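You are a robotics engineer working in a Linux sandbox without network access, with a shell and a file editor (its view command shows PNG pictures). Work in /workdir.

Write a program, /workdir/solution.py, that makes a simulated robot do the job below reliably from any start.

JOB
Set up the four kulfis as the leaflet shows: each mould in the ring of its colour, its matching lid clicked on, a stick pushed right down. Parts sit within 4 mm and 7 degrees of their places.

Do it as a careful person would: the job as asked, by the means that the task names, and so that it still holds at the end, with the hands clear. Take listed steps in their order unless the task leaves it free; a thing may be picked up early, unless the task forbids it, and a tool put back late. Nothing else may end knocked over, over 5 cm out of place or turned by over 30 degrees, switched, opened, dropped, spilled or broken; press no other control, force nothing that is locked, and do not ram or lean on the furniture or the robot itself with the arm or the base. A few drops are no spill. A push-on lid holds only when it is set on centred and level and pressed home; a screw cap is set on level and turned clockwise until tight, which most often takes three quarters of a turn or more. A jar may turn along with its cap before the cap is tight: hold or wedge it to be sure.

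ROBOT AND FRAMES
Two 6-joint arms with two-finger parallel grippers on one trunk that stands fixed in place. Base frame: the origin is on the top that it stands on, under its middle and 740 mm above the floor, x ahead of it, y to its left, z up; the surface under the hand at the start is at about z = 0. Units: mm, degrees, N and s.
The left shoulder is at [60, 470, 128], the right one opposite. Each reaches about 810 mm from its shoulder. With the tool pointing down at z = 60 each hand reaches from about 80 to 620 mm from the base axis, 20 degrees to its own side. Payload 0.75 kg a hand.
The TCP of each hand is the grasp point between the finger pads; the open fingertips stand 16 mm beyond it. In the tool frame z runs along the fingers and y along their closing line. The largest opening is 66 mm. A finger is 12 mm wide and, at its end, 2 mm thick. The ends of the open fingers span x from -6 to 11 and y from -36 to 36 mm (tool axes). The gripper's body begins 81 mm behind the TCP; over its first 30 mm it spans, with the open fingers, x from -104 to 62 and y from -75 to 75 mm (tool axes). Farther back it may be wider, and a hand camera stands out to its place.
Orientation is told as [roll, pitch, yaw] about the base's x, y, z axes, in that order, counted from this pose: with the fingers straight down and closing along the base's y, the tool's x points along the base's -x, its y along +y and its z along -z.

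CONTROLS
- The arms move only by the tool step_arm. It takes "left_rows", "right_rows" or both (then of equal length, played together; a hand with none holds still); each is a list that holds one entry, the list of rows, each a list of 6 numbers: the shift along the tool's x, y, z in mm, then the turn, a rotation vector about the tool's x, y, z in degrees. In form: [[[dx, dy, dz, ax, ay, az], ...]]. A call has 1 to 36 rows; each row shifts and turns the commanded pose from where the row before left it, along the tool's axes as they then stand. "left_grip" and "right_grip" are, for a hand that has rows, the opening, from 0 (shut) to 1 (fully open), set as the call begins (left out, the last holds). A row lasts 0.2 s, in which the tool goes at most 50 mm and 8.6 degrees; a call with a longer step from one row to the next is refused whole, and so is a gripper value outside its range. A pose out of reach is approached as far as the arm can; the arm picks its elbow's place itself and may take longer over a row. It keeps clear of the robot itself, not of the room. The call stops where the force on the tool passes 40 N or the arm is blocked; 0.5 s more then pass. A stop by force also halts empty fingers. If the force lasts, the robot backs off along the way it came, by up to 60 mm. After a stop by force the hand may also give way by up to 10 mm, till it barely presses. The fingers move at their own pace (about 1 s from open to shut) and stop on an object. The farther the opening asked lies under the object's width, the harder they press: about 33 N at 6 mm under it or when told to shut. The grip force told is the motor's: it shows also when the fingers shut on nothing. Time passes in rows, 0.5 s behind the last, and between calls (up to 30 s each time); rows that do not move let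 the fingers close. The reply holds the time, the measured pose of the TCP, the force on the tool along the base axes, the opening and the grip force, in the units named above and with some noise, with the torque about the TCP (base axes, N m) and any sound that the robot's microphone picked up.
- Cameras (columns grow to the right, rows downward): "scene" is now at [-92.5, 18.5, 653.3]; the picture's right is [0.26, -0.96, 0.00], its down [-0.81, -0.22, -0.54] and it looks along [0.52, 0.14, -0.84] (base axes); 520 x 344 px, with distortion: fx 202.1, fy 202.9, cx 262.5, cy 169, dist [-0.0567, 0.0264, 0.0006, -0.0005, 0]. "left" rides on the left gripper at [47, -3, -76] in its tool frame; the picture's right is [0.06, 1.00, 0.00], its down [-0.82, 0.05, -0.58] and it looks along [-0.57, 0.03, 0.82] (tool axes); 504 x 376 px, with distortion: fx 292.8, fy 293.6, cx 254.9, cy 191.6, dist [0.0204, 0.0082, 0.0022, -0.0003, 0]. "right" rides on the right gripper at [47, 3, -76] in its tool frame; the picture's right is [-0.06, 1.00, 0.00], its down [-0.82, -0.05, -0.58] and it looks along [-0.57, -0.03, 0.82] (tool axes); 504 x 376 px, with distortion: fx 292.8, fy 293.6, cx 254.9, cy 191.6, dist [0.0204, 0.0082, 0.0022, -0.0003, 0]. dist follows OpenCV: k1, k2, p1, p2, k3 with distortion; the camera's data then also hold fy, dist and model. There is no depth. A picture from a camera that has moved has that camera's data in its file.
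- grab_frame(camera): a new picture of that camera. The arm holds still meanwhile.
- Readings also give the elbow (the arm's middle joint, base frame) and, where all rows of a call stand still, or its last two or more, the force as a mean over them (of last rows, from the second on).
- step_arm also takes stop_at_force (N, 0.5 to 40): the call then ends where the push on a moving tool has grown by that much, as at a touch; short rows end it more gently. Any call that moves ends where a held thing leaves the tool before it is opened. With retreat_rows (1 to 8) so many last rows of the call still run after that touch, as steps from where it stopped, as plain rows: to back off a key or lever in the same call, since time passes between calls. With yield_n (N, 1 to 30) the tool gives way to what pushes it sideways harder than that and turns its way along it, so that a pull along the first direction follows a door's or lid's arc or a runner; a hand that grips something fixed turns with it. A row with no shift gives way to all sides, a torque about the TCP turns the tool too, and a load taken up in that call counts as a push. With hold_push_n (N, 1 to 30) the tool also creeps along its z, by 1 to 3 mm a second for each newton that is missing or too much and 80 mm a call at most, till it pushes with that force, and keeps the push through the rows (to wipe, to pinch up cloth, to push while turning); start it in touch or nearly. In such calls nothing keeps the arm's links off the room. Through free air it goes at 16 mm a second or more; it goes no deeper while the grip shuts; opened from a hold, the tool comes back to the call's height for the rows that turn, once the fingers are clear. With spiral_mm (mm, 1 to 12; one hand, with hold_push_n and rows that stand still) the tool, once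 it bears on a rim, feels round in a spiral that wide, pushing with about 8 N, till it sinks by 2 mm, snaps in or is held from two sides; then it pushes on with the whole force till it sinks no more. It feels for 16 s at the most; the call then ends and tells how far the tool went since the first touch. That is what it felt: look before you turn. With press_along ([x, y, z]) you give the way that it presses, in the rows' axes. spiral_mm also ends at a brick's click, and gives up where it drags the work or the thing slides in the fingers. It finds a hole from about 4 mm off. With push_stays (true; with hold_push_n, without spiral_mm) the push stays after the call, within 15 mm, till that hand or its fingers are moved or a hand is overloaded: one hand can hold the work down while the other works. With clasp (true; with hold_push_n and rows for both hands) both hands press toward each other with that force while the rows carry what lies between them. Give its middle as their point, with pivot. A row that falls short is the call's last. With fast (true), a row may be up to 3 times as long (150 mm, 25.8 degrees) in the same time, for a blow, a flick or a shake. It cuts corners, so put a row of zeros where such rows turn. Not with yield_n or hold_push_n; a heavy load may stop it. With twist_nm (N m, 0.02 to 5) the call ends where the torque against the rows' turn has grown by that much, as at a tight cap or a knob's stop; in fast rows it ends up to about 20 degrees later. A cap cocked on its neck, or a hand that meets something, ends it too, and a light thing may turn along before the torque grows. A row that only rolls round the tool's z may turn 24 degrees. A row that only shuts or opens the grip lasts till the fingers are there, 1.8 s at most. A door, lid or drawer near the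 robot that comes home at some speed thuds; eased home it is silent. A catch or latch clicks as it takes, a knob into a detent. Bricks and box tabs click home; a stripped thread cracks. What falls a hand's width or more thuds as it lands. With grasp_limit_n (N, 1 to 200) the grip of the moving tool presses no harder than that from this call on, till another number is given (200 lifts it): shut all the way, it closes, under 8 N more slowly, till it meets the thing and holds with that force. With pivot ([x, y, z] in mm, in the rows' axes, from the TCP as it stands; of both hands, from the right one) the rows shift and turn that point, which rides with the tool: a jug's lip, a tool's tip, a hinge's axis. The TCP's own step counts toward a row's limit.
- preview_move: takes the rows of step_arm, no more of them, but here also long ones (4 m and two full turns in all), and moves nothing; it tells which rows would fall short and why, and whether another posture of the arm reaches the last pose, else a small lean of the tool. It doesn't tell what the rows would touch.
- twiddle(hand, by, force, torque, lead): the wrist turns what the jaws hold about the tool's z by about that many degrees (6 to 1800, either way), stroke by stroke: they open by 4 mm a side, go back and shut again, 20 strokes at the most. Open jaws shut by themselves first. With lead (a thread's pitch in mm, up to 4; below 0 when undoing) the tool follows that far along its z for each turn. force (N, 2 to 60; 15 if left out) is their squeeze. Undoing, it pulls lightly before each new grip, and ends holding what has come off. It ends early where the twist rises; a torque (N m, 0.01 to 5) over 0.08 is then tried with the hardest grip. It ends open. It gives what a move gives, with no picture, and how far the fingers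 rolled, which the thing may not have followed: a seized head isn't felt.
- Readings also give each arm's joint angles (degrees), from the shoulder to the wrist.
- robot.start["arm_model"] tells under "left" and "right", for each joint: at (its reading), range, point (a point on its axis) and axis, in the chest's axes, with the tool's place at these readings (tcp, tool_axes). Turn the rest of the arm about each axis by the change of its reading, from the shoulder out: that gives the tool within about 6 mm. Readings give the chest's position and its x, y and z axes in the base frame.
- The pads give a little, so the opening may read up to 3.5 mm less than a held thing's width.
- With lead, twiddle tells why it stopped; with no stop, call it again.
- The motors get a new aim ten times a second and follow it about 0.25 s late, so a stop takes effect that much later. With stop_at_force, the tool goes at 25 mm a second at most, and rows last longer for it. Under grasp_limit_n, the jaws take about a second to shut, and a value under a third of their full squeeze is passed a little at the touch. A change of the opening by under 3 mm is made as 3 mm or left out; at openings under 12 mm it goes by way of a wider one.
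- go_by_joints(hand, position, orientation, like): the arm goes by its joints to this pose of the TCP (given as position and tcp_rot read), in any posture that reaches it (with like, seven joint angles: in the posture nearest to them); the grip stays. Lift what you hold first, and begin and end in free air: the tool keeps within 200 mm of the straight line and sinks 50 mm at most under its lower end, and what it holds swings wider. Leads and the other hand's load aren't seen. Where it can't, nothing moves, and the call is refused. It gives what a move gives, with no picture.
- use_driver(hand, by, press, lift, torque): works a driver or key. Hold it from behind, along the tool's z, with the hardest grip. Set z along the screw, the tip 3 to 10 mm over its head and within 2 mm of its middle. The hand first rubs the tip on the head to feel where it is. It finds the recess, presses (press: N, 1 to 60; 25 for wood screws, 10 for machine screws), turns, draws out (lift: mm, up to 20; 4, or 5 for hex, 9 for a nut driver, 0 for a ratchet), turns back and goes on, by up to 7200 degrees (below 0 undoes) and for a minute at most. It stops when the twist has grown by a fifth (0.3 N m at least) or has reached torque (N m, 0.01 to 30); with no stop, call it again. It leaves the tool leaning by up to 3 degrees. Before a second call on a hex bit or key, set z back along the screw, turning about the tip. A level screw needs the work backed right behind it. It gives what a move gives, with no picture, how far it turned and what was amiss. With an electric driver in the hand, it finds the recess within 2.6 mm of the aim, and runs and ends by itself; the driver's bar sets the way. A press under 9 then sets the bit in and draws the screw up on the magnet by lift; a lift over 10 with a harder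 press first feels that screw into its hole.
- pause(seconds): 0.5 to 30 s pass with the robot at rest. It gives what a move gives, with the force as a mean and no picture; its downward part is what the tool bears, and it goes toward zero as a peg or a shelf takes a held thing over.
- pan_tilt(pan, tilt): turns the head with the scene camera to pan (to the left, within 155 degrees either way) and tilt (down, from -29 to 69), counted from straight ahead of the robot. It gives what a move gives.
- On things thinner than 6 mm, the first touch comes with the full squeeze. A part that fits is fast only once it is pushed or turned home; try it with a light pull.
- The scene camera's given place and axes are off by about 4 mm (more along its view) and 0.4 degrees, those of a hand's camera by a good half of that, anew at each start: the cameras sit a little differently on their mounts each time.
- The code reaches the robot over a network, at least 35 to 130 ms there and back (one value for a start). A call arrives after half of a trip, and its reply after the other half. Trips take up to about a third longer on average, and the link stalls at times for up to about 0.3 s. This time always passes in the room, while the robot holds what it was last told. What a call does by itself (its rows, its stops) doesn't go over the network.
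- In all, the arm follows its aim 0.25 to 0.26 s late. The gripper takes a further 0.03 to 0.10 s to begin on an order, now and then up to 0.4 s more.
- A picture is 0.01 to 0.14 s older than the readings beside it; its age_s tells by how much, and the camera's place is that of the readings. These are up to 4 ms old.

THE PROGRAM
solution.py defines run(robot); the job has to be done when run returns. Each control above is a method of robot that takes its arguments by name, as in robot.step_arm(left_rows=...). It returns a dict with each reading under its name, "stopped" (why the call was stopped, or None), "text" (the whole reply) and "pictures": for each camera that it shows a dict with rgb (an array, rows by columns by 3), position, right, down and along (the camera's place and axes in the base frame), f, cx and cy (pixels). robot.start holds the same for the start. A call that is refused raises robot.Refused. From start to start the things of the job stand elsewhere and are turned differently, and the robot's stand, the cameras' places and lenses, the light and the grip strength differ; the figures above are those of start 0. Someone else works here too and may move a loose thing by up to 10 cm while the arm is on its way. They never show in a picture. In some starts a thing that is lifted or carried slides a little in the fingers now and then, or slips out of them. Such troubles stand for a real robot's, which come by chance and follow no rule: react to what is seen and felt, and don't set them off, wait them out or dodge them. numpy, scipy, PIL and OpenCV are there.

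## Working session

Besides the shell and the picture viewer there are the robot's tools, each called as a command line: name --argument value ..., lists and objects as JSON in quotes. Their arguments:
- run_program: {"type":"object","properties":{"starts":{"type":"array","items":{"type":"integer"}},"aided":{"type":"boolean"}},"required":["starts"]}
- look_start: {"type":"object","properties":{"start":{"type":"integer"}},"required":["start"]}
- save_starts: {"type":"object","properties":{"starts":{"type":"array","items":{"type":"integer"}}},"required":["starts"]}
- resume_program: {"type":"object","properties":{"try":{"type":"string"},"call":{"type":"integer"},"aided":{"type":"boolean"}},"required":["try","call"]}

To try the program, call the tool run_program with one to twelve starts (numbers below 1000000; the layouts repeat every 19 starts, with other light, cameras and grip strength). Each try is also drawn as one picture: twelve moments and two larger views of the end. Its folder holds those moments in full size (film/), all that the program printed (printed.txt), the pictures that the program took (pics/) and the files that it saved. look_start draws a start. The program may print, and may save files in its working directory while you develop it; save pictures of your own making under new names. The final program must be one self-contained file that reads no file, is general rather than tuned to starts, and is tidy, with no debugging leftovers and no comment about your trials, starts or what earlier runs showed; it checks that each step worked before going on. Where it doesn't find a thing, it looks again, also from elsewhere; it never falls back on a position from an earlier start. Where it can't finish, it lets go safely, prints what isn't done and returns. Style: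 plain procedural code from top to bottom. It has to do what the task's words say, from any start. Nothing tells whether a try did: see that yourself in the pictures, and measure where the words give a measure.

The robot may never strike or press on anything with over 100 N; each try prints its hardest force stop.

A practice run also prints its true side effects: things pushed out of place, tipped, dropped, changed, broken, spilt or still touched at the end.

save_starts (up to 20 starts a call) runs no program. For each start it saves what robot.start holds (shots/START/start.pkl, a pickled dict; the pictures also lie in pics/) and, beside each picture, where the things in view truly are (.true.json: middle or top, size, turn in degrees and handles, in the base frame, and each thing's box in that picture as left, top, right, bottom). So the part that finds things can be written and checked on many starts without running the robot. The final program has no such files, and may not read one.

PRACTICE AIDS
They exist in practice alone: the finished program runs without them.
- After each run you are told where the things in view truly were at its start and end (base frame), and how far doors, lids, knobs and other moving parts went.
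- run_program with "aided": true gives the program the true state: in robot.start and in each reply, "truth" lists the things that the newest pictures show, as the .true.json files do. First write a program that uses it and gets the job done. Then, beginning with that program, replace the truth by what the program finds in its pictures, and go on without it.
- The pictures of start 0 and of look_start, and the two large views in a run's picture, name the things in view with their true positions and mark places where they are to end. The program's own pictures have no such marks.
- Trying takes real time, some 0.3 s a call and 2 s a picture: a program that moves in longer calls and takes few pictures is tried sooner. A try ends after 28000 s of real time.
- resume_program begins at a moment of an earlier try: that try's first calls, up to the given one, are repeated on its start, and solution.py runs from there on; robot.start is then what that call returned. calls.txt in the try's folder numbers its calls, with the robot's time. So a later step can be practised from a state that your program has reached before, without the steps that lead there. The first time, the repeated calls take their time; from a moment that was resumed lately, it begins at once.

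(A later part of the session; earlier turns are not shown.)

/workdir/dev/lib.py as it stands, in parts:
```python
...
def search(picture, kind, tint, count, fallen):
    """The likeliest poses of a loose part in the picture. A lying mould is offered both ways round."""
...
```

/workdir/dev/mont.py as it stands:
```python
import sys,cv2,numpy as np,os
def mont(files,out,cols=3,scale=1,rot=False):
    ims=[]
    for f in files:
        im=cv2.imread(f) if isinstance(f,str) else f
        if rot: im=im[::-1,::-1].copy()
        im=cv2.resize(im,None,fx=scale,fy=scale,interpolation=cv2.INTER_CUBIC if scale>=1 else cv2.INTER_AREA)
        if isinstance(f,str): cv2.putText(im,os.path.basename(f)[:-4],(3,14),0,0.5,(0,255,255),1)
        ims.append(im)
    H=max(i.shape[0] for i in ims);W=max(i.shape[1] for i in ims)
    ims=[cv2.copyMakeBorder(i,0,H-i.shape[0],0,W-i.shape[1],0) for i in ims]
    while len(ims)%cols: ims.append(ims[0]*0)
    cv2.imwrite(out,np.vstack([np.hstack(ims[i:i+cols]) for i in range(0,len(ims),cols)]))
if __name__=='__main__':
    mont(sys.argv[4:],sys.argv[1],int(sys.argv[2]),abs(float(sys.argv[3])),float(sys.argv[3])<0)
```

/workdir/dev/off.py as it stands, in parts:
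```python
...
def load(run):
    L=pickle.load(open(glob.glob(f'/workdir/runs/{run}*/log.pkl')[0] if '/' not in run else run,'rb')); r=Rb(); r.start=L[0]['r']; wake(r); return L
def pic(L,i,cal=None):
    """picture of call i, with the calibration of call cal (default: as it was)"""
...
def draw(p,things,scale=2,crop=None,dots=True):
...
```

```bash
cd /workdir && cat src/p3_vision.py
```

```text
# ---------------------------------------------------------------- pictures

def camera_pose(hand, q):
    arm = arms[hand]
    tcp, tool = chain(hand, q + arm["zero"])[:2]
    return tcp + tool @ arm["mount"][0], tool @ arm["mount"][1]


def project(picture, points):
    """Pixels of base-frame points; what lies behind the lens falls far outside the picture."""
    p = (points - picture["eye"]) @ picture["axes"]
    depth = np.maximum(p[..., 2], 1.0)
    x, y = p[..., 0] / depth, p[..., 1] / depth
    k1, k2, p1, p2 = picture["dist"][:4]
    r = np.minimum(x * x + y * y, 3.0)
    stretch = 1 + r * (k1 + r * k2)
    return np.stack([picture["f"] * (x * stretch + 2 * p1 * x * y + p2 * (r + 2 * x * x)) + picture["cx"],
                     picture["fy"] * (y * stretch + 2 * p2 * x * y + p1 * (r + 2 * y * y)) + picture["cy"]], -1)


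def sample(image, pixels):
    """The image between its pixels; zero outside it."""
    flat = pixels.reshape(-1, 2).astype(np.float32)
    block = np.resize(flat, (len(flat) // 1000 + 1, 1000, 2))
    values = cv2.remap(image, block, None, cv2.INTER_LINEAR).reshape((-1,) + image.shape[2:])
    return values[:len(flat)].reshape(pixels.shape[:-1] + image.shape[2:])


def white_of(rgb):
    """The camera's colour cast, from the brighter half of a picture, which is table and paper."""
    pixels = rgb.reshape(-1, 3) + 2.0
    least = pixels.min(1)
    bright = pixels[(least >= np.percentile(least, 55)) & (pixels.max(1) < 250)]
    return np.exp(np.median(np.log(bright / bright[:, 1:2]), 0)) if len(bright) else np.ones(3)


def tint_maps(rgb, white):
    level = np.log(cv2.GaussianBlur(rgb, (0, 0), 0.6) / white.astype(np.float32) + 6)
    u, v = level[..., 0] - level[..., 1], level[..., 2] - level[..., 1]
    hue, strength = np.degrees(np.arctan2(v, u)), np.hypot(u, v)
    return {name: np.clip((width - np.abs(hue - middle)) / 6, 0, 1) * np.clip(2 * strength / least - 1.5, 0, 1)
            for name, (middle, width, least) in TINTS.items()}


def blank(area, picture, points):
    """Clear the part of the area that the hull of the points covers in the picture."""
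    ahead = points[(points - picture["eye"]) @ picture["axes"][:, 2] > 8]
    if len(ahead) > 2:
        cv2.fillConvexPoly(area, cv2.convexHull(project(picture, ahead).astype(np.int32)), 0)


def open_area(picture):
    """1 where the picture is not hidden by fingers; those that offer a part lie behind it."""
    area = np.ones(picture["rgb"].shape[:2], np.float32)
    for hand in HANDS:
        tip, tool = hand_pose(hand)
        for finger in () if arms[hand]["offering"] else finger_pieces(arms[hand]["gap"]):
            blank(area, picture, tip + finger @ tool.T)
    return cv2.erode(area, np.ones((5, 5)), borderValue=0)


def develop(camera, shot):
    picture = {key: shot[key] for key in LENS}
    picture.update(camera=camera, rgb=np.asarray(shot["rgb"], np.float32))
    if camera in HANDS:
        picture.update(q=arms[camera]["q"], gap=arms[camera]["gap"])
        picture["eye"], picture["axes"] = camera_pose(camera, picture["q"])
    else:
        picture["eye"] = np.array(shot["position"], float)
        picture["axes"] = turn(turn_vector(np.array([shot["right"], shot["down"], shot["along"]]).T))
    casts = world["white"].setdefault(camera, [])
    casts.append(white_of(picture["rgb"]))
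    picture["tint"] = tint_maps(picture["rgb"], np.median(casts, 0))
    picture["open"] = open_area(picture)
    return picture


def take_picture(camera):
    return develop(camera, world["robot"].grab_frame(camera=camera)["pictures"][camera])


# ---------------------------------------------------------------- fitting outlines to pictures

def outline(kind, eye):
    """The edges of a part seen from eye, in its own frame: points, their directions, the way into the part's
    face, and whether that face is coloured against something else."""
    corners = np.array(PROFILES[kind], float)
    steps = np.diff(corners[:, :2], axis=0)
    normals = unit(steps[:, ::-1] * [1, -1])
    radial = spokes(48)
    around = np.cross(UP, radial)
    edges = []
    for i in range(1, len(corners) - 1):
        inner = corners[i, 0] < OUTSIDE[kind] or normals[i, 0] < -0.5
        if inner and (corners[i, 1] > PIVOT[kind]) != (eye[2] > PIVOT[kind]):
            continue
        points = radial * corners[i, 0] + UP * corners[i, 1]
        facing = [(unit(eye - points) * (radial * normals[j, 0] + UP * normals[j, 1])).sum(1) for j in (i - 1, i)]
        bulges = normals[i - 1] @ steps[i] < 0
        for face, way, mine, other in ((i - 1, -1, *facing), (i, 1, *facing[::-1])):
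            painted, other_painted = corners[face, 2], corners[face - way, 2]
            owns_crease = corners[i, 3] > 0 and (painted, way) > (other_painted, -way)
            keep = (mine > 0.12) & np.where(other > 0.12, owns_crease, bulges)
            inward = way * unit(radial * steps[face, 0] + UP * steps[face, 1])
            coloured = painted * np.maximum(other <= 0.12, 1 - other_painted) * (corners[i, 0] > OUTSIDE[kind])
            edges.append(np.c_[points, around, inward, coloured][keep][::int(1 + 12 / (corners[i, 0] + 1))])
    for i in np.flatnonzero(steps[:, 1] > 5):
        count = int(steps[i, 1] / 3)
        r, z = (corners[i, :2] + steps[i] * (np.arange(count)[:, None] + 0.5) / count).T
        cosine = (r[0] - normals[i, 1] / normals[i, 0] * (eye[2] - z[0])) / max(length(eye[:2]), 1e-6)
        for side in (-1, 1) * bool(abs(cosine) < 0.9 and r[0] > OUTSIDE[kind]):
            out = about(2, np.degrees(np.arctan2(eye[1], eye[0]) + side * np.arccos(cosine)))[:, 0]
            rest = np.r_[unit(out * steps[i, 0] + UP * steps[i, 1]), -out, corners[i, 2]]
            edges.append(np.c_[r[:, None] * out + z[:, None] * UP, np.tile(rest, (count, 1))])
    return np.vstack(edges)


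def edges_of(thing, picture):
    """The edges of a part or of the stand's rings in the base frame, as (colour, edges) groups."""
    foot, axes = thing["foot"], thing["axes"]
    if thing["kind"] == "stand":
        radial = spokes(48)
        groups = [(colour, np.c_[ring_offset(colour) + UP * STAND_TOP + radial * r, np.cross(UP, radial),
                                 radial * way, np.ones(48)])
                  for colour in COLOURS for r, way in ((RING_OUTER, -1), (RING_INNER, 1))]
    elif thing["kind"] == "fingers":
        lines = [np.c_[np.linspace(a, b, 12) + [0, picture["gap"] / 2, 0], np.tile(np.r_[unit(b - a), way, 0], (12, 1))]
                 for a, b, way in FINGERTIP_EDGES]
        groups = [("wood", np.vstack(lines) * np.r_[[1, side, 1] * 3, 1]) for side in (-1, 1)]
    else:
        groups = [(thing["tint"], outline(thing["kind"], (picture["eye"] - foot) @ axes))]
    placed = [(tint, np.c_[foot + e[:, :3] @ axes.T, e[:, 3:6] @ axes.T, e[:, 6:9] @ axes.T, e[:, 9]])
              for tint, e in groups]
    return [(tint, e[e[:, 2] > thing.get("hidden below", -50)]) for tint, e in placed]


def ring_offset(colour):
    return np.array([(COLOURS.index(colour) - 1.5) * RING_PITCH, 0.0, 0.0])


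def hidden(points, eye, others):
    """Which points have one of the other things between them and the eye."""
    rays = points[:, None] + unit(eye - points)[:, None] * np.arange(2.0, 170.0, 6.0)[:, None]
    blocked = np.zeros(len(points), bool)
    for other in others if len(points) else ():
        if distance_to(other, rays[len(rays) // 2]).min() < 130:
            blocked |= (distance_to(other, rays) < -0.3).any(1)
    return blocked


def measure_edges(picture, tint, edges, reach):
    """Look for each edge within reach pixels. For those in view: the point, how its pixel moves across the edge
    as the point moves, how far off the edge was found, and how sure that is (0 if none was found)."""
    pixels = project(picture, edges[:, :3])
    along = unit(project(picture, edges[:, :3] + edges[:, 3:6] * 0.1) - pixels)
    across = along[:, ::-1] * [1, -1]
    across *= -np.sign((across * (project(picture, edges[:, :3] + edges[:, 6:9] * 0.1) - pixels)).sum(1))[:, None]
    shown = np.all([sample(picture["open"], pixels + across * s) > 0.9 for s in (-2, 2)], 0)
    points, painted, pixels, across = edges[shown, :3], edges[shown, 9] > 0, pixels[shown], across[shown]
    offsets = np.arange(-reach - 3, reach + 3.1, 0.5)
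    line = pixels[:, None] + across[:, None] * offsets[:, None]
    rgb, colour = sample(picture["rgb"], line), sample(picture["tint"][tint], line)
    contrast = length(rgb[:, 8:-4] - rgb[:, 4:-8])
    drop = np.maximum(colour[:, :-12], colour[:, 2:-10]) - np.minimum(colour[:, 12:], colour[:, 10:-2])
    free = sample(picture["open"], line[:, 6:-6]) > 0.9
    strength = np.where(painted[:, None], np.clip(drop * 2 - 0.4, 0, 1), 1) * contrast * free
    best = (strength * (1 - 0.5 * (offsets[6:-6] / (reach + 0.5)) ** 2)).argmax(1)
    row = np.arange(len(points))
    window = rgb[row[:, None], best[:, None] + np.arange(2, 11)]
    step = window[:, -1] - window[:, 0]
    share = ((window - window[:, :1]) * step[:, None]).sum(2) / np.maximum((step * step).sum(1), 1)[:, None]
    found = offsets[6 + best] + (0.5 - np.clip(share, 0, 1)).sum(1) * 0.5
    sure = np.clip(strength[row, best] / np.where(painted, 20, 30) - 0.35, 0, 1) * np.where(painted, 1, 0.5)
    if tint == "wood" and painted.any():                # by its shading a stick may seem thinner or thicker than it is
        sides = [found[(sure > 0.1) & (across @ across[-1] * side > 0.9)] for side in (-1, 1)]
        if min(map(len, sides)) > 5:
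            found -= np.clip(np.mean([np.median(side) for side in sides]), -1.3, 0.7)
    slope = np.stack([((project(picture, points + nudge * 0.1) - pixels) * across).sum(1) * 10
                      for nudge in np.eye(3)], 1)
    return points, slope, found, sure, painted


def fit(thing, pictures, spread, reaches=(9, 6, 4, 2, 2), others=()):
    """The thing moved so that its outline lies on the edges in the pictures. spread tells how far it may shift and
    turn (3 + 3, base axes). The result tells its support (the share of its edges that were found) and covariance."""
    fitted = dict(thing, support=0.0, seen=0, covariance=np.diag(np.square(spread)))
    prior = np.diag(1 / np.square(spread))
    middle = UP * PIVOT[thing["kind"]]
    for reach in reaches:
        found = [measure_edges(picture, tint, edges[~hidden(edges[:, :3], picture["eye"], others)], reach)
                 for picture in pictures for tint, edges in edges_of(fitted, picture)]
        points, slope, off, sure, painted = (np.concatenate(column) for column in zip(*found))
        if (sure > 0).sum() < 12:
            return dict(thing, support=0.0, seen=len(sure), covariance=np.diag(np.square(spread)))
        centre = fitted["foot"] + fitted["axes"] @ middle
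        slope = np.c_[slope, np.radians(np.cross(points - centre, slope))]
        gone = np.r_[centre - thing["foot"] - thing["axes"] @ middle, turn_vector(fitted["axes"] @ thing["axes"].T)]
        change = np.zeros(6)
        for scale in np.geomspace(max(reach / 2.5, 0.6), max(reach / 8, 0.35), 5):
            weight = sure / (1 + ((off - slope @ change) / scale) ** 2) / (scale + 0.3) ** 2
            information = slope.T @ (slope * weight[:, None]) + prior
            change = np.linalg.solve(information, slope.T @ (weight * off) - prior @ gone)
        axes = turn(change[3:]) @ fitted["axes"]
        on_edge = (sure > 0.1) & (np.abs(off - slope @ change) < 1.0)
        fitted.update(foot=centre + change[:3] - axes @ middle, axes=axes, seen=len(sure),
                      covariance=np.linalg.inv(information), support=np.average(on_edge, weights=0.5 + 0.5 * painted))
    return fitted


# ---------------------------------------------------------------- searching pictures

def pattern(kind):
    """Sample points on and around a part: place, outward normal (zero: always counts), +1 coloured or -1 not."""
    def band(radius, height, sign, normal_up=None, count=12):
        radial = spokes(count)
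        normal = radial if normal_up is None else np.tile(UP * normal_up, (count, 1))
        return np.c_[radial * radius + UP * height, normal, np.full(count, sign)]

    if kind == "mould":
        return np.vstack([band(20.6, 58, 1, count=20), band(10, 78, 1, 1, 3), band(18.5, 40, -1), band(22.5, 74, -1),
                          band(31, 62, -1, 0, 6)])
    if kind == "lid":
        return np.vstack([band(22, 12, 1, 0), band(13, 12, 1, 0, 6), band(35, 8, -1, 0, 16)])
    if kind == "ring":
        return np.vstack([band(26, 0, 1, 0), band(35, 0, -1, 0, 6), band(13, 0, -1, 0, 3)])
    if kind == "disc":
        return np.vstack([band(7, 0, 1, 0, 6), band(21, 0, -1, 0, 6)])
    heights = np.linspace(32, 111, 7)
    return np.vstack([band(0, z, 1, 0, 1) for z in heights] + [band(8, z, -1, 0, 5) for z in heights[::3]]
                     + [band(0, z, -1, 0, 1) for z in (122, 125, 128, 132)])


def match(picture, tint, samples, feet, axes):
    """For each pose, how well a colour pattern agrees with the picture (1 at best)."""
    points = feet[:, None] + samples[:, :3] @ np.swapaxes(axes, -1, -2)
    normals = samples[:, 3:6] @ np.swapaxes(axes, -1, -2)
    facing = ((picture["eye"] - points) * normals).sum(-1) >= 0.2 * length(picture["eye"] - feet)[:, None] * length(normals)
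    pixels = project(picture, points)
    counts = facing * sample(picture["open"], pixels)
    colour = sample(picture["tint"][tint], pixels) * counts
    on, off = samples[:, 6] > 0, samples[:, 6] < 0
    enough = np.maximum(counts[:, on].sum(1), 0.7 * facing[:, on].sum(1) + 0.5)
    return colour[:, on].sum(1) / enough - colour[:, off].sum(1) / (counts[:, off].sum(1) + 0.5)


def table_cells(picture, tint, height, spacing, around, sight_range=np.inf):
    """Places on a level grid over the table that have this colour within around mm of them in the picture."""
    x, y = np.meshgrid(np.arange(-60, 660, spacing), np.arange(-640, 900, spacing))
    cells = np.c_[x.ravel(), y.ravel(), np.full(x.size, height)]
    colour = (picture["tint"][tint] * picture["open"] > 0.4).astype(np.uint8)
    apart = cv2.distanceTransform(1 - colour, cv2.DIST_L2, 3)
    pixels, away = project(picture, cells), length(cells - picture["eye"])
    near = sample(apart, pixels) * away / picture["f"] < around
    cells = cells[near & (away < sight_range) & (sample(np.ones_like(apart), pixels) > 0.9)]
    rays = np.linspace(cells, picture["eye"], 12)
    return cells if world["leaflet"] is KEEP_OUT else cells[(leaflet_room(rays) > -10).all(0)]


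def best_apart(candidates, count, apart):
    """The best-scoring candidates that lie at least apart mm from each other."""
    kept = []
    for candidate in sorted(candidates, key=lambda c: -c["score"]):
        if len(kept) < count and all(length(middle_of(candidate) - middle_of(k)) > apart for k in kept):
            kept.append(candidate)
    return kept


def middle_of(thing):
    return thing["foot"] + thing["axes"][:, 2] * PIVOT[thing["kind"]]


def search_stand(picture):
    """The stand pose whose four rings agree best with the picture."""
    best = dict(name="stand", kind="stand", score=0.0)
    rings, level, yaws = pattern("ring"), np.eye(3), about(2, np.arange(0, 360, 2.0))
    for colour in COLOURS[:3]:
        cells = table_cells(picture, colour, STAND_TOP, 3, RING_OUTER)
        scores = match(picture, colour, rings, cells, level)
        found = [dict(kind="ring", foot=cells[i], axes=level, score=scores[i]) for i in np.argsort(-scores)[:300]]
        for ring in best_apart(found, 4, 15):
            middles = ring["foot"] - yaws @ ring_offset(colour)
            total = np.mean([match(picture, c, rings, middles + yaws @ ring_offset(c), level) for c in COLOURS], 0)
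            if total.max() > best["score"]:
                best.update(score=total.max(), foot=middles[total.argmax()] * [1, 1, 0], axes=yaws[total.argmax()])
    return best


def search_leaflet(picture):
    """The leaflet, found by the row of lids that it shows; its foot is the middle of its lower edge."""
    x, y = np.meshgrid(np.arange(400.0, 640.0, 3.0), np.arange(-300.0, 500.0, 3.0))
    feet, axes = np.c_[x.ravel(), y.ravel(), np.zeros(x.size)], about(1, -LEAFLET_SLOPE)
    scores = np.mean([match(picture, colour, pattern("disc"), feet + axes @ disc, axes)
                      for colour, disc in zip(COLOURS, LEAFLET_DISCS)], 0)
    return dict(foot=feet[scores.argmax()], half=LEAFLET_HALF) if scores.max() > 0.5 else KEEP_OUT


def leaflet_room(points):
    """How far points lie before or beside the leaflet."""
    leaflet = world["leaflet"]
    p = points - leaflet["foot"]
    return np.maximum(p @ about(1, -LEAFLET_SLOPE)[:, 2] - 3, np.abs(p[..., 1]) - leaflet["half"])


def resting_poses(kind, fallen):
    """The ways a loose part can rest, in groups of (height of its middle, axes): those on the table and those on the
    stand. Only a fallen part has the odd ones."""
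    def leaning(height, slope, step, turns=360):
        return [(height, about(2, yaw) @ about(1, slope)) for yaw in range(0, turns, step)]

    usual = [[(floor + PIVOT[kind], np.eye(3)) for floor in (0.0, BOARD_TOP)[kind != "mould":]]]
    if kind == "mould":
        usual.append(leaning(25.0, 84, 12, 180))
        odd = [leaning(26.0, 180, 360)]
        on_stand = [leaning(25.0 + STAND_TOP, 84, 12, 180), leaning(100.0, 0, 360), leaning(65.0, 0, 360),
                    leaning(67.0, COCKED, 60)]
    elif kind == "lid":
        odd = [leaning(13.0, 180, 360) + leaning(15.0, 155, 45), leaning(28.0, 60, 30) + leaning(28.0, 120, 30)]
        on_stand = [leaning(STAND_TOP + 12, 0, 360), leaning(70.0, 40, 45) + leaning(92.0, 10, 90)]
    else:
        odd = [leaning(6.0, 90, 4, 180), leaning(22.0, 72, 6) + leaning(36.0, 55, 6)]
        on_stand = [leaning(STAND_TOP + 3, 90, 4, 180)]
    return usual + odd * fallen, on_stand * fallen


def search(picture, kind, tint, count, fallen):
    """The likeliest poses of a loose part in the picture. A lying mould is offered both ways round."""
    samples, guesses = pattern(kind), []
    spacing, around = (2.0, 1.5) if kind == "stick" else (4.0, 5.0)
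    on_table, on_stand = resting_poses(kind, fallen)
    for poses, near in [(poses, np.inf) for poses in on_table] + [(poses, 10.0) for poses in on_stand]:
        upturned = kind == "mould" and poses[0][1][2, 2] < -0.9           # only the near half of its band shows
        found = []
        cells = {z: table_cells(picture, tint, z, spacing, around + 17 * upturned, SIGHT_RANGE) for z in dict(poses)}
        for height, axes in poses:
            feet = cells[height][distance_to(world["stand"], cells[height] * [1, 1, 0]) < near] - axes[:, 2] * PIVOT[kind]
            scores = match(picture, tint, samples, feet, axes)
            found += [dict(kind=kind, tint=tint, foot=feet[i], axes=axes, score=scores[i])
                      for i in np.argsort(-scores)[:60] if scores[i] > 0.25]
        guesses += best_apart(found, count, 25)
    flipped = [dict(guess, axes=about(2, 180) @ guess["axes"],
                    foot=middle_of(guess) - about(2, 180) @ guess["axes"][:, 2] * PIVOT[kind])
               for guess in guesses if kind == "mould" and abs(guess["axes"][2, 2]) < 0.5]
    return guesses + flipped
```

```bash
cd /workdir && grep -n "" runs/032_start63/printed.txt | sed -n '/===== .*mould.*pink/,+75p' | cut -c1-200 | head -110
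```

```text
(no output)
```

```bash
cd /workdir && ls runs/032_start63 | head; grep -n "=====" runs/032_start63/printed.txt | head; awk '/=====/{c++} c>=2 && c<=4' runs/032_start63/printed.txt | cut -c1-190 | head -130
```

```text
calls.txt
film
film.png
log.pkl
log.txt
pics
printed.txt
solution.py
```

```bash
cd /workdir && grep -n "=====" runs/032_start63/log.txt | head -8; awk '/===== .*mould.*pink/{f=1} f{print; n++} n>60{exit}' runs/032_start63/log.txt | cut -c1-200
```

```text
4:#50 t109 ===== ('mould', 'yellow') yellow
23:#84 t172 ===== ('mould', 'green') green
40:#114 t230 ===== ('mould', 'pink') pink
52:#136 t271 ===== ('mould', 'brown') brown
69:#166 t336 ===== ('lid', 'brown') brown
79:#184 t365 ===== ('lid', 'brown') brown
104:#230 t437 ===== ('lid', 'pink') pink
126:#286 t575 ===== ('lid', 'green') green
#114 t230 ===== ('mould', 'pink') pink
#118 t238 route ('mould', 'pink') [327.58 197.78   7.3 ] tilt 1 0.0 left -10  seat None
#121 t241   pick look 50.0 [-0.8  -0.33  0.36] tilt 0.1 0.77 136
#123 t243   pick look 18.0 [-0.14 -0.08  0.63] tilt 0.3 0.81 140
#127 t249   gripped 44.2 [-0.97  0.   -0.2 ]
#129 t253 DROP ('mould', 'pink') row 4 of 10 [342.27 137.31 122.34] tilt 0
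#132 t258 NOT IN -60.0
#132 t258 LOST ('mould', 'pink') 0.0
#134 t262   anchor stand [-0.07  0.22  0.05] 0.8666666666666667 195 sight [ 0.35  0.72 -0.6 ] 214
#134 t262   inspect ('mould', 'pink') [-0.04  1.97  0.71] tilt 11.3 0.22 119
#136 t271   anchor stand [0.47 0.03 0.23] 0.6962025316455697 79 sight [-0.38  0.69 -0.62] 244
#136 t271   inspect ('mould', 'pink') [ 2.69 -1.   -1.23] tilt 0.3 0.50 99
#136 t271 ===== ('mould', 'brown') brown
#140 t280 route ('mould', 'brown') [448.3  365.24   7.43] tilt 1 0.0 left 0  seat None
#143 t284   pick look 50.0 [ 1.33  0.57 -0.43] tilt 1.8 0.63 120
#145 t286   pick look 18.0 [0.78 1.86 0.83] tilt 3.4 0.58 120
#148 t290   gripped 44.0 [-0.3   0.   -2.08]
#152 t302   anchor stand [0.15 0.97 0.31] 0.975 160 sight [ 0.43  0.7  -0.57] 230
#152 t302   held [ 3.34 -2.05 -2.03] [1.58 2.62] 0.95 81
#152 t302   joint [ 3.53 -2.14 -1.96] [1.95 2.68] 0.95
#156 t316   anchor stand [1.28 0.13 0.74] 0.7707006369426752 157 sight [-0.74  0.36 -0.57] 204
#156 t316   held [ 0.32 -1.07  2.67] [-0.34 -4.75] 0.91 102
#156 t316   joint [-0.07 -0.49  0.13] [ 0.69 -0.02] 0.91
#158 t319    down 43 [-0.21  0.48 42.29] F [ 0.5 -0.4 -0.6]
#159 t320    down 34 [-0.43  0.66 34.  ] F [-0.8  0.2  0.4]
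#160 t322    down 20 [ 0.21  0.19 20.34] F [ 0.3 -0.3  0. ]
#161 t324    down 8 [0.44 0.22 7.97] F [ 0.2 -1.  -0.6]
#166 t336   anchor stand [ 0.68  0.71 -0.15] 0.8639455782312925 147 sight [ 0.64  0.45 -0.62] 239
#166 t336   inspect ('mould', 'brown') [ 0.86  1.71 -1.32] tilt 0.4 0.73 116
#166 t336 ===== ('lid', 'brown') brown
#169 t343   ways [(0, np.float64(0.84), 132), (179, np.float64(0.54), 162)]
#169 t343 route ('lid', 'brown') [ 441.44 -379.76    9.26] tilt 0 0.9 right -20  seat None
#172 t347   pick look 50.0 [ 0.16 -0.19 -0.05] tilt 0.3 0.80 130
#174 t349   pick look 18.0 [-0.25  0.07  0.34] tilt 0.5 0.65 122
#179 t355   gripped 15.4 [ 1.62  0.   -0.6 ]
#181 t359 DROP ('lid', 'brown') row 7 of 21 [ 468.56 -267.48  167.45] tilt 1
   !! #182 step_arm None {'heard': 'thud'}
#184 t365 NOT IN 67.5
#184 t365 LOST ('lid', 'brown') 0.0
#184 t365 ===== ('lid', 'brown') brown
#195 t379   ways [(14, np.float64(0.79), 126), (166, np.float64(0.48), 157)]
#195 t379 FOUND ('lid', 'brown') [ 370.08 -237.5    26.13] tilt 14 0.79 126 true [([368.0, -240.0, 26.0], 14)]
#197 t380   ways [(14, np.float64(0.78), 128), (166, np.float64(0.47), 157)]
#197 t380 route ('lid', 'brown') [ 372.81 -237.12   15.33] tilt 14 1.5 right -30  seat None
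#200 t387   pick look 50.0 [1.02 0.95 0.97] tilt 14.2 0.72 132
#202 t389   pick look 18.0 [ 0.1  -0.56 -0.24] tilt 14.2 0.67 122
#205 t393   gripped 15.1 [-0.07  0.   -0.96]
#210 t406   anchor ('mould', 'brown') [-0.59 -0.99 -1.19] 0.8482758620689655 105 sight [-0.59 -0.69 -0.42] 191
#210 t406   held [ 0.29  0.77 -0.4 ] [0.12 0.64] 0.76 52
#210 t406   joint [-0.06  0.66 -0.14] [0.11 0.27] 0.71
#214 t417   anchor ('mould', 'brown') [-0.55 -0.37 -1.05] 0.7602739726027398 100 sight [ 0.3  -0.8  -0.52] 222
#214 t417   held [ 0.94 -0.25  0.29] [-0.23 -0.1 ] 0.78 71
#214 t417   joint [0.2  0.28 0.24] [-0.1  -0.46] 0.78
#218 t422    down 87 [ 0.29 -0.38 89.32] F [0.3 1.  0.7]
#219 t422    down 83 [ 0.33 -0.21 85.32] F [0.6 1.  1.1]
#220 t424    down 80.5 [ 0.17 -0.64 82.72] F [0.6 1.  1.1]
#221 t425    down 78.5 [ 0.32  0.19 80.53] F [0.7 0.1 1.6]
#223 t427    press 6.0 [-0.72 -2.1  -0.4 ] F [-0.5 -1.7  4.2] 
#224 t429    press 9.5 [ 0.   -1.38 -0.86] F [1.5 1.6 9. ] 
#225 t430    press 13.0 [-0.14 -1.7  -0.99] F [-0.5 -0.5 11.7] 
   !! #226 step_arm None {'heard': 'snap'}
```

```bash
cd /workdir && cat > dev/insp.py <<'E'
import re,glob,collections
import numpy as np
d=collections.defaultdict(list)
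for f in sorted(glob.glob('runs/029*/log.txt')+glob.glob('runs/03[02]*/log.txt')):
    lost=False
    for l in open(f):
        if '=====' in l: lost=False
        if 'LOST' in l: lost=True
        m=re.search(r"inspect \('(\w+)', (.*?)\) \[(.*?)\] tilt ([\d.]+) ([\d.]+) (\d+)",l)
        if m: d[m[1],lost].append((float(m[5]),int(m[6]),float(m[4]),f[5:16],l[:6]))
for k,v in sorted(d.items()):
    s=np.array([x[0] for x in v])
    print(k,len(v),np.percentile(s,[0,5,10,25,50,75,95,100]).round(2))
    if k[1]: print('   ',sorted([x for x in v if x[0]>0.4],reverse=True)[:14])
    else: print('   ',sorted(v)[:8])
E
python3 dev/insp.py
```

```text
('lid', False) 187 [0.61 0.74 0.79 0.83 0.87 0.9  0.93 0.96]
    [(0.61, 135, 1.3, '032_start66', '#483 t'), (0.69, 136, 0.5, '032_start73', '#704 t'), (0.7, 135, 1.1, '030_start55', '#644 t'), (0.7, 135, 1.2, '032_start63', '#351 t'), (0.72, 136, 0.5, '032_start65', '#416 t'), (0.72, 136, 1.6, '030_start55', '#642 t'), (0.73, 134, 0.5, '030_start56', '#454 t'), (0.73, 136, 0.6, '030_start60', '#440 t')]
('lid', True) 36 [0.14 0.18 0.2  0.24 0.3  0.34 0.42 0.48]
    [(0.48, 134, 14.9, '030_start59', '#374 t'), (0.46, 134, 16.0, '030_start59', '#376 t'), (0.41, 137, 19.6, '032_start66', '#509 t'), (0.41, 134, 21.5, '030_start59', '#379 t'), (0.41, 134, 20.7, '032_start74', '#409 t')]
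('mould', False) 143 [0.55 0.6  0.61 0.65 0.74 0.8  0.84 0.87]
    [(0.55, 117, 0.2, '029_start41', '#170 t'), (0.56, 117, 0.4, '030_start58', '#196 t'), (0.57, 115, 0.6, '032_start74', '#267 t'), (0.57, 115, 1.0, '030_start62', '#241 t'), (0.57, 116, 0.1, '029_start48', '#116 t'), (0.59, 114, 0.2, '032_start65', '#255 t'), (0.59, 114, 0.5, '032_start73', '#309 t'), (0.6, 115, 0.2, '032_start67', '#169 t')]
('mould', True) 55 [0.13 0.15 0.16 0.18 0.22 0.25 0.33 0.77]
    [(0.77, 118, 0.5, '030_start51', '#186 t'), (0.5, 99, 0.3, '032_start63', '#136 t')]
('stick', False) 142 [0.46 0.63 0.64 0.77 0.83 0.9  1.   1.  ]
    [(0.46, 28, 0.5, '032_start61', '#824 t'), (0.53, 30, 0.1, '030_start64', '#760 t'), (0.61, 28, 0.6, '029_start44', '#448 t'), (0.62, 26, 0.1, '029_start49', '#427 t'), (0.62, 26, 0.1, '030_start60', '#848 t'), (0.62, 26, 0.1, '032_start72', '#818 t'), (0.62, 29, 0.4, '029_start45', '#401 t'), (0.63, 30, 0.1, '032_start73', '#928 t')]
('stick', True) 64 [0.   0.   0.   0.   0.   0.   0.   0.27]
    []
```

```bash
cd /workdir && awk '/===== .*stick.*green/{f=1} f{print; n++} n>95{exit}' runs/032_start72/log.txt | cut -c1-170
```

```text
#627 t1047 ===== ('stick', 2) green
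#631 t1054 route ('stick', 2) [430.28 -84.91   6.78] tilt 0 0.6 right -30  seat None
#634 t1058   pick look 50.0 [1.73 0.45 1.21] tilt 0.1 0.97 59
#636 t1060   pick look 18.0 [ 0.5   0.17 -0.1 ] tilt 0.3 0.95 60
#641 t1066   gripped 4.6 [-0.99  0.    0.41]
#643 t1070 DROP ('stick', 2) row 6 of 9 [382.56  13.86 132.62] tilt 1
   !! #644 step_arm None {'heard': 'thud'}
#646 t1075 NOT IN 60.0
#646 t1075 LOST ('stick', 2) 0.0
#648 t1078   anchor ('lid', 'green') [-0.5   2.63  0.26] 0.8743169398907104 127 sight [ 0.47 -0.64 -0.61] 209
#648 t1078   inspect ('stick', 2) [0. 0. 0.] tilt 0.0 0.00 28
#650 t1084   anchor ('lid', 'green') [-0.51  2.57 -0.54] 0.8950276243093923 126 sight [-0.32 -0.73 -0.6 ] 212
#650 t1084   inspect ('stick', 2) [0. 0. 0.] tilt 0.0 0.00 28
#652 t1089   anchor ('lid', 'green') [-0.1   2.09 -0.11] 0.8397790055248618 126 sight [-0.66 -0.48 -0.58] 212
#652 t1089   inspect ('stick', 2) [0. 0. 0.] tilt 0.0 0.00 28
#655 t1103   anchor ('lid', 'green') [-1.09  1.72 -0.37] 0.8729281767955801 127 sight [ 0.75 -0.33 -0.57] 283
#655 t1103   inspect ('stick', 2) [0. 0. 0.] tilt 0.0 0.00 28
#655 t1103 ===== ('stick', 2) green
#670 t1129   heights [(array([289.24, -44.4 ,  13.24]), array([363.29,  43.55,  10.56]), np.float64(0.98), 177), (array([289.22, -44.42,  13.27]), array([363.28,  43.51, 
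#670 t1129 FOUND ('stick', 2) [326.25  -0.45  11.86] tilt 89 0.98 177 true [([426.0, 65.0, 77.0], 180), ([332.0, 1.0, 11.0], 88)]
#677 t1146   heights [(array([363.34,  44.74,  10.41]), array([289.09, -42.99,  14.19]), np.float64(0.95), 167), (array([363.33,  44.72,  10.51]), array([289.07, -43.01, 
#677 t1146 route ('stick', 2) [363.34  44.74  10.41] tilt 88 4.4 right 70  seat None
#684 t1163   heights [(array([362.59,  43.59,   8.33]), array([289.11, -44.68,  13.95]), np.float64(0.85), 184), (array([363.59,  42.77,  11.71]), array([288.81, -44.58, 
#684 t1163 route ('stick', 2) [362.59  43.59   8.33] tilt 87 4.1 right 60  seat None
#687 t1170   pick look 50.0 [ 0.81  1.18 -0.02] tilt 87.2 0.87 61
#689 t1172   pick look 18.0 [-1.29 -2.57 -0.02] tilt 87.2 0.90 63
#692 t1175    touch 3.0 [ 0.45 -1.22 -4.56] F [-0.9 -4.1  3.9]
#693 t1176    touch 6.0 [ 1.09 -0.56 -4.66] F [-0.7 -3.8  4.4]
#695 t1178   gripped 4.6 [2.53 0.   1.96]
#699 t1193   anchor ('lid', 'green') [-0.58  1.8  -1.76] 0.17277486910994763 135 sight [-0.15 -0.84 -0.52] 193
#701 t1198   anchor ('lid', 'green') [2.6  1.65 0.15] 0.19337016574585636 130 sight [ 0.68 -0.53 -0.51] 190
#704 t1208   anchor ('lid', 'green') [-5.11  1.52 -1.  ] 0.1978021978021978 131 sight [-0.7  -0.51 -0.51] 193
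#704 t1208 NOT IN -82.5
#713 t1239   anchor ('lid', 'green') [-2.21  5.22 -1.29] 0.18232044198895028 130 sight [-0.35 -0.78 -0.52] 194
#715 t1247   anchor ('lid', 'green') [ 1.21 -2.   -1.31] 0.17277486910994763 135 sight [ 0.3  -0.79 -0.54] 192
#718 t1258   anchor ('lid', 'green') [-1.17  2.53  1.97] 0.17801047120418848 135 sight [-0.8  -0.32 -0.51] 194
#718 t1258 NOT IN -142.5
#725 t1280   anchor ('lid', 'green') [-0.08 -0.14 -2.04] 0.14659685863874344 135 sight [-0.14 -0.84 -0.52] 193
#727 t1286   anchor ('lid', 'green') [ 3.61 -0.14  0.16] 0.18324607329842932 135 sight [ 0.67 -0.54 -0.51] 190
#729 t1291   anchor ('lid', 'green') [-2.13 -0.6   2.68] 0.17277486910994763 135 sight [ 0.8   0.32 -0.51] 192
#729 t1291 NOT IN -52.5
#737 t1312    touch 3.0 [ 3.93 -0.72 -2.98] F [0.8 0.  2.3]
#738 t1313    touch 6.0 [ 2.94 -0.82 -5.44] F [0.9 0.1 1.5]
#739 t1314    touch 9.0 [ 2.71 -0.76 -9.34] F [-0.1  1.1  2. ]
#740 t1315    touch 12.0 [  2.6   -0.53 -10.63] F [ 2.5 -1.5  7.7]
#742 t1318 ===== ('stick', 1) pink
#745 t1324 route ('stick', 1) [ 430.05 -123.8    10.3 ] tilt 0 0.2 right -20  seat None
#748 t1329   pick look 50.0 [-2.05  0.8  -0.03] tilt 0.4 0.94 63
#750 t1331   pick look 18.0 [-1.17 -0.65 -0.  ] tilt 0.8 0.94 62
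#753 t1334   gripped 4.6 [-0.34  0.   -0.42]
#755 t1338 DROP ('stick', 1) row 4 of 10 [394.49 -61.6  129.98] tilt 1
   !! #756 step_arm None {'heard': 'thud'}
#758 t1343 NOT IN 67.5
#758 t1343 LOST ('stick', 1) 0.0
#758 t1343 ===== ('stick', 1) pink
#769 t1359   heights [(array([ 270.02, -183.17,   12.45]), array([347.07, -97.8 ,  12.83]), np.float64(1.0), 227), (array([ 270.01, -183.18,   12.46]), array([347.06, -97
#769 t1359 FOUND ('stick', 1) [ 308.54 -140.48   12.64] tilt 90 1.00 227 true [([426.0, 65.0, 77.0], 180), ([154.0, -119.0, 3.0], 90), ([314.0, -139.0, 12.0], 90)]
#775 t1367   heights [(array([ 269.44, -183.1 ,   12.33]), array([346.43, -97.68,  12.68]), np.float64(0.69), 241), (array([ 269.4 , -183.14,   12.33]), array([346.39, -9
#775 t1367 route ('stick', 1) [ 269.44 -183.1    12.33] tilt 90 5.0 right -70  seat None
#778 t1373   pick look 50.0 [0.48 0.29 0.  ] tilt 89.8 0.97 40
#780 t1375   pick look 18.0 [ 0.03 -0.2  -0.  ] tilt 89.8 0.97 40
#783 t1378    touch 3.0 [-0.36 -0.14 -1.79] F [-2.3 -3.3  1. ]
#784 t1379    touch 6.0 [-0.26  0.09 -4.52] F [0.4 0.7 2.1]
#785 t1380    touch 9.0 [-0.26  0.09 -4.82] F [0.5 1.3 9.3]
#787 t1382   gripped 4.6 [-0.91  0.    2.9 ]
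#791 t1395   anchor ('lid', 'pink') [ 0.37  0.12 -0.12] 0.8429319371727748 135 sight [-0.25 -0.81 -0.52] 193
#791 t1395   held [-0.66  0.37  1.85] [-0.04  0.28] 0.96 71
#791 t1395   joint [-0.57  0.51  1.78] [-0.09  0.38] 0.96
#794 t1401   anchor ('lid', 'pink') [-0.67 -0.41  0.27] 0.8481675392670157 135 sight [ 0.61 -0.62 -0.49] 184
#794 t1401   held [  7.14  -7.23 -42.38] [ 0.6 22.9] 0.95 61
#794 t1401   joint [  7.64  -6.9  -39.42] [ 0.6  21.78] 0.49
#796 t1404   anchor ('lid', 'pink') [-1.38 -0.33  0.57] 0.7643979057591623 135 sight [ 0.85 -0.23 -0.48] 186
#796 t1404   held [-3.68 -7.39 26.53] [  0.31 -16.93] 0.83 69
#796 t1404   joint [-3.73 -7.3  26.69] [  0.31 -17.06] 0.44
#799 t1415   anchor ('lid', 'pink') [-0.15 -0.36 -0.33] 0.806282722513089 135 sight [-0.7  -0.66 -0.29] 186
#799 t1415   held [-3.72  2.46 17.57] [-0.1  -6.46] 0.81 70
#799 t1415   joint [-3.21 13.08 16.44] [-1.37 -5.98] 0.78
#803 t1420    down 100 [ -0.13  -0.32 100.23] F [ 0.  -0.4  2. ]
#804 t1420    down 96 [-0.58 -0.38 96.42] F [1.6 0.  0.9]
#805 t1422    down 91 [-0.32 -0.32 91.71] F [0.2 0.  1.5]
#806 t1423    down 70 [-1.25 -0.72 69.17] F [0.6 1.4 2.3]
#807 t1425    down 45 [-0.14  0.05 46.01] F [-0.7  1.1  2.1]
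#808 t1427    down 26 [-0.57 -0.88 25.72] F [-0.1  0.4  1. ]
#809 t1428    down 19 [-0.43 -0.59 20.69] F [-1.6 -1.   0.9]
#810 t1429    down 17 [-0.06  0.26 19.36] F [-0.8 -0.8  1.2]
#811 t1430    press 6.0 [ 0.2  -0.39 -0.68] F [2.7 3.6 4.9] 
#812 t1432    press 9.5 [ 0.73 -0.01 -0.85] F [2.3 2.1 9.4] 
#813 t1433    press 13.0 [ 0.52 -0.09 -1.  ] F [ 0.4  1.1 11.4] 
#818 t1439   anchor ('lid', 'pink') [0.97 0.87 0.82] 0.7486338797814208 128 sight [-0.58 -0.55 -0.6 ] 211
#818 t1439   inspect ('stick', 1) [ 1.32  1.11 -0.93] tilt 0.1 0.62 26
#820 t1442   anchor ('lid', 'pink') [0.16 1.28 0.96] 0.7944444444444444 126 sight [ 0.18 -0.78 -0.6 ] 210
#820 t1442   inspect ('stick', 1) [ 0.06  0.37 -0.14] tilt 0.1 0.71 28
#820 t1442 ===== ('stick', 3) brown
#828 t1458   heights [(array([ 423.87, -123.39,    5.85]), array([403.55, -10.21,   7.49]), np.float64(0.2), 241), (array([ 425.44, -139.4 ,   18.1 ]), array([410.23, -25
#832 t1463 FOUND ('stick', 3) [ 425.41 -159.04   67.39] tilt 0 0.85 62 true [([426.0, 65.0, 77.0], 180), ([154.0, -119.0, 3.0], 90), ([282.0, 59.0, 77.0], 180)]
#834 t1465 route ('stick', 3) [ 425.83 -159.17    9.73] tilt 0 0.2 right -20  seat None
```

```bash
cd /workdir && cat dev/off.py | head -60; ls runs/032_start72/pics | sed -n '1,3p'; ls runs/032_start72/pics | wc -l; sed -n '684,712p' runs/032_start72/calls.txt | cut -c1-160
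```

```text
import sys; sys.path.insert(0,'/workdir/dev')
from lib import *; import lib
from mont import mont
import glob
class Rb: pass
def load(run):
    L=pickle.load(open(glob.glob(f'/workdir/runs/{run}*/log.pkl')[0] if '/' not in run else run,'rb')); r=Rb(); r.start=L[0]['r']; wake(r); return L
def pic(L,i,cal=None):
    """picture of call i, with the calibration of call cal (default: as it was)"""
    e=L[i]; c=e['kw']['camera']
    for h in HANDS:
        arms[h].update(e['arms'][h])
        if cal is not None: arms[h].update({k:L[cal]['arms'][h][k] for k in ('zero','mount','tip')})
    world['parts']=dict(e['parts']); world['stand']=e['stand']
    if not world['white'].get(c):
        world['white'][c]=[white_of(x['r']['pictures'][c]['rgb'].astype(np.float32)) for x in L[1:] if 'pictures' in x['r'] and x['call']=='grab_frame' and x['kw']['camera']==c][:8]
    p=develop(c,e['r']['pictures'][c]); p['truth']=true_parts(e['r'].get('truth',[])); p['i']=i; return p
def frames(L,cam=None): return [i for i,e in enumerate(L) if e['call']=='grab_frame' and cam in (None,e['kw']['camera'])]
def draw(p,things,scale=2,crop=None,dots=True):
    im=cv2.resize(np.clip((p['rgb']/255)**0.8*255,0,255).astype(np.uint8)[...,::-1],None,fx=scale,fy=scale,interpolation=cv2.INTER_CUBIC)
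    for t in things if dots else ():
        for tint,e in edges_of(t,p):
            for u,k in zip(project(p,e[:,:3]),e[:,9]):
                if abs(u).max()<2000: cv2.circle(im,tuple(np.round((u+0.5)*scale-0.5).astype(int)),1 if scale>1.4 else 0,(0,0,255) if k else (255,80,0),-1)
    if crop:
        u=(project(p,things[0]['foot']+things[0]['axes'][:,2]*HEIGHT[things[0]['kind']]/2)*scale).astype(int); h=int(crop*scale)
        u=np.clip(u,0,[im.shape[1],im.shape[0]])
        im=cv2.copyMakeBorder(im,h,h,h,h,0)[u[1]:u[1]+2*h,u[0]:u[0]+2*h]
    im=im[::-1,::-1].copy(); cv2.putText(im,str(p.get('i','')),(3,14),0,0.5,(0,255,255),1); return im
def tilt(t): return angle(t['axes'][:,2],UP)
def state(L,i):
    """the program's state just before call i"""
    e=L[i]; world.update({k:(v.copy() if hasattr(v,'copy') else v) for k,v in e['world'].items()},parts=dict(e['parts']),stand=e['stand'],overview=L[0]['overview'],reply=dict(time=0))
    for h in HANDS: arms[h].update(e["arms"][h])
lib.note=print
000_left.json
000_left.png
000_right.json
536
684 1163.1 s grab_frame
685 1166.1 s step_arm
686 1169.9 s step_arm
687 1169.9 s grab_frame
688 1171.5 s step_arm
689 1171.6 s grab_frame
690 1173.1 s step_arm
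691 1174.0 s step_arm
692 1175.2 s step_arm
693 1175.9 s step_arm
694 1177.1 s step_arm
695 1177.8 s step_arm
696 1183.0 s step_arm
697 1188.4 s step_arm
698 1192.8 s step_arm
699 1192.9 s grab_frame
700 1198.3 s step_arm
701 1198.3 s grab_frame
702 1207.0 s step_arm
703 1208.3 s step_arm
704 1208.3 s grab_frame
705 1213.7 s step_arm
706 1213.8 s grab_frame
707 1219.6 s step_arm
708 1219.7 s grab_frame
709 1223.0 s step_arm
710 1231.1 s step_arm
711 1234.7 s step_arm
712 1239.1 s step_arm
```

```bash
cd /workdir && ./py - <<'E'
from off import *
L=load('runs/032_start72/log.pkl')
ims=[draw(pic(L,i),[],1) for i in (684,687,689,699,701,704)]
mont(ims,'v/a.png',3,1)
for i in range(684,700):
    r=L[i]['r']; print(i,L[i]['call'],r.get('stopped'),r.get('heard'),r.get('right_force'),r.get('right_position'))
for i in (684,699):
    for t in L[i]['r']['truth']: print(i,{k:t[k] for k in t if k in('name','middle','top','turn','center','position')})
E
```

```text
684 grab_frame None None None None
685 step_arm None None [5.1, 5.1, 0.5] [369.9, -37.4, 111.8]
686 step_arm None None [1.6, -0.7, 1.4] [284.2, -48.7, 72.8]
687 grab_frame None None None None
688 step_arm None None [-1.3, -3.0, 1.6] [291.3, -34.8, 44.1]
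689 grab_frame None None None None
690 step_arm None None [-1.6, -1.9, 0.6] [296.5, -28.7, 34.6]
691 step_arm None None [1.6, 3.3, -1.1] [295.5, -29.3, 34.3]
692 step_arm None None [-0.9, -4.1, 3.9] [296.1, -30.4, 30.9]
693 step_arm None None [-0.7, -3.8, 4.4] [296.7, -29.8, 30.8]
694 step_arm None None [-0.5, -3.5, 4.3] [297.5, -29.1, 30.6]
695 step_arm None None [-0.8, -3.3, 5.1] [297.5, -29.0, 30.6]
696 step_arm None None [0.3, 0.0, -2.5] [299.8, -28.6, 143.1]
697 step_arm None None [0.3, 1.3, 1.3] [355.5, 51.9, 238.9]
698 step_arm None None [0.3, -0.5, 1.4] [355.5, 51.7, 237.7]
699 grab_frame None None None None
684 {'name': 'kulfi stand'}
684 {'name': 'mango mould'}
684 {'name': 'bamboo stick'}
684 {'name': 'pistachio mould'}
684 {'name': 'bamboo stick'}
684 {'name': 'rose mould'}
684 {'name': 'bamboo stick'}
684 {'name': 'chocolate mould'}
684 {'name': 'bamboo stick'}
684 {'name': 'yellow mould lid'}
684 {'name': 'green mould lid'}
684 {'name': 'pink mould lid'}
684 {'name': 'brown mould lid'}
684 {'name': 'stick board'}
684 {'name': 'kulfi leaflet'}
684 {'name': 'mould board'}
699 {'name': 'kulfi stand'}
699 {'name': 'mango mould'}
699 {'name': 'bamboo stick'}
699 {'name': 'pistachio mould'}
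699 {'name': 'bamboo stick'}
699 {'name': 'rose mould'}
699 {'name': 'bamboo stick'}
699 {'name': 'chocolate mould'}
699 {'name': 'bamboo stick'}
699 {'name': 'yellow mould lid'}
699 {'name': 'green mould lid'}
699 {'name': 'pink mould lid'}
699 {'name': 'brown mould lid'}
699 {'name': 'kulfi leaflet'}
699 {'name': 'stick board'}
699 {'name': 'mould board'}
```

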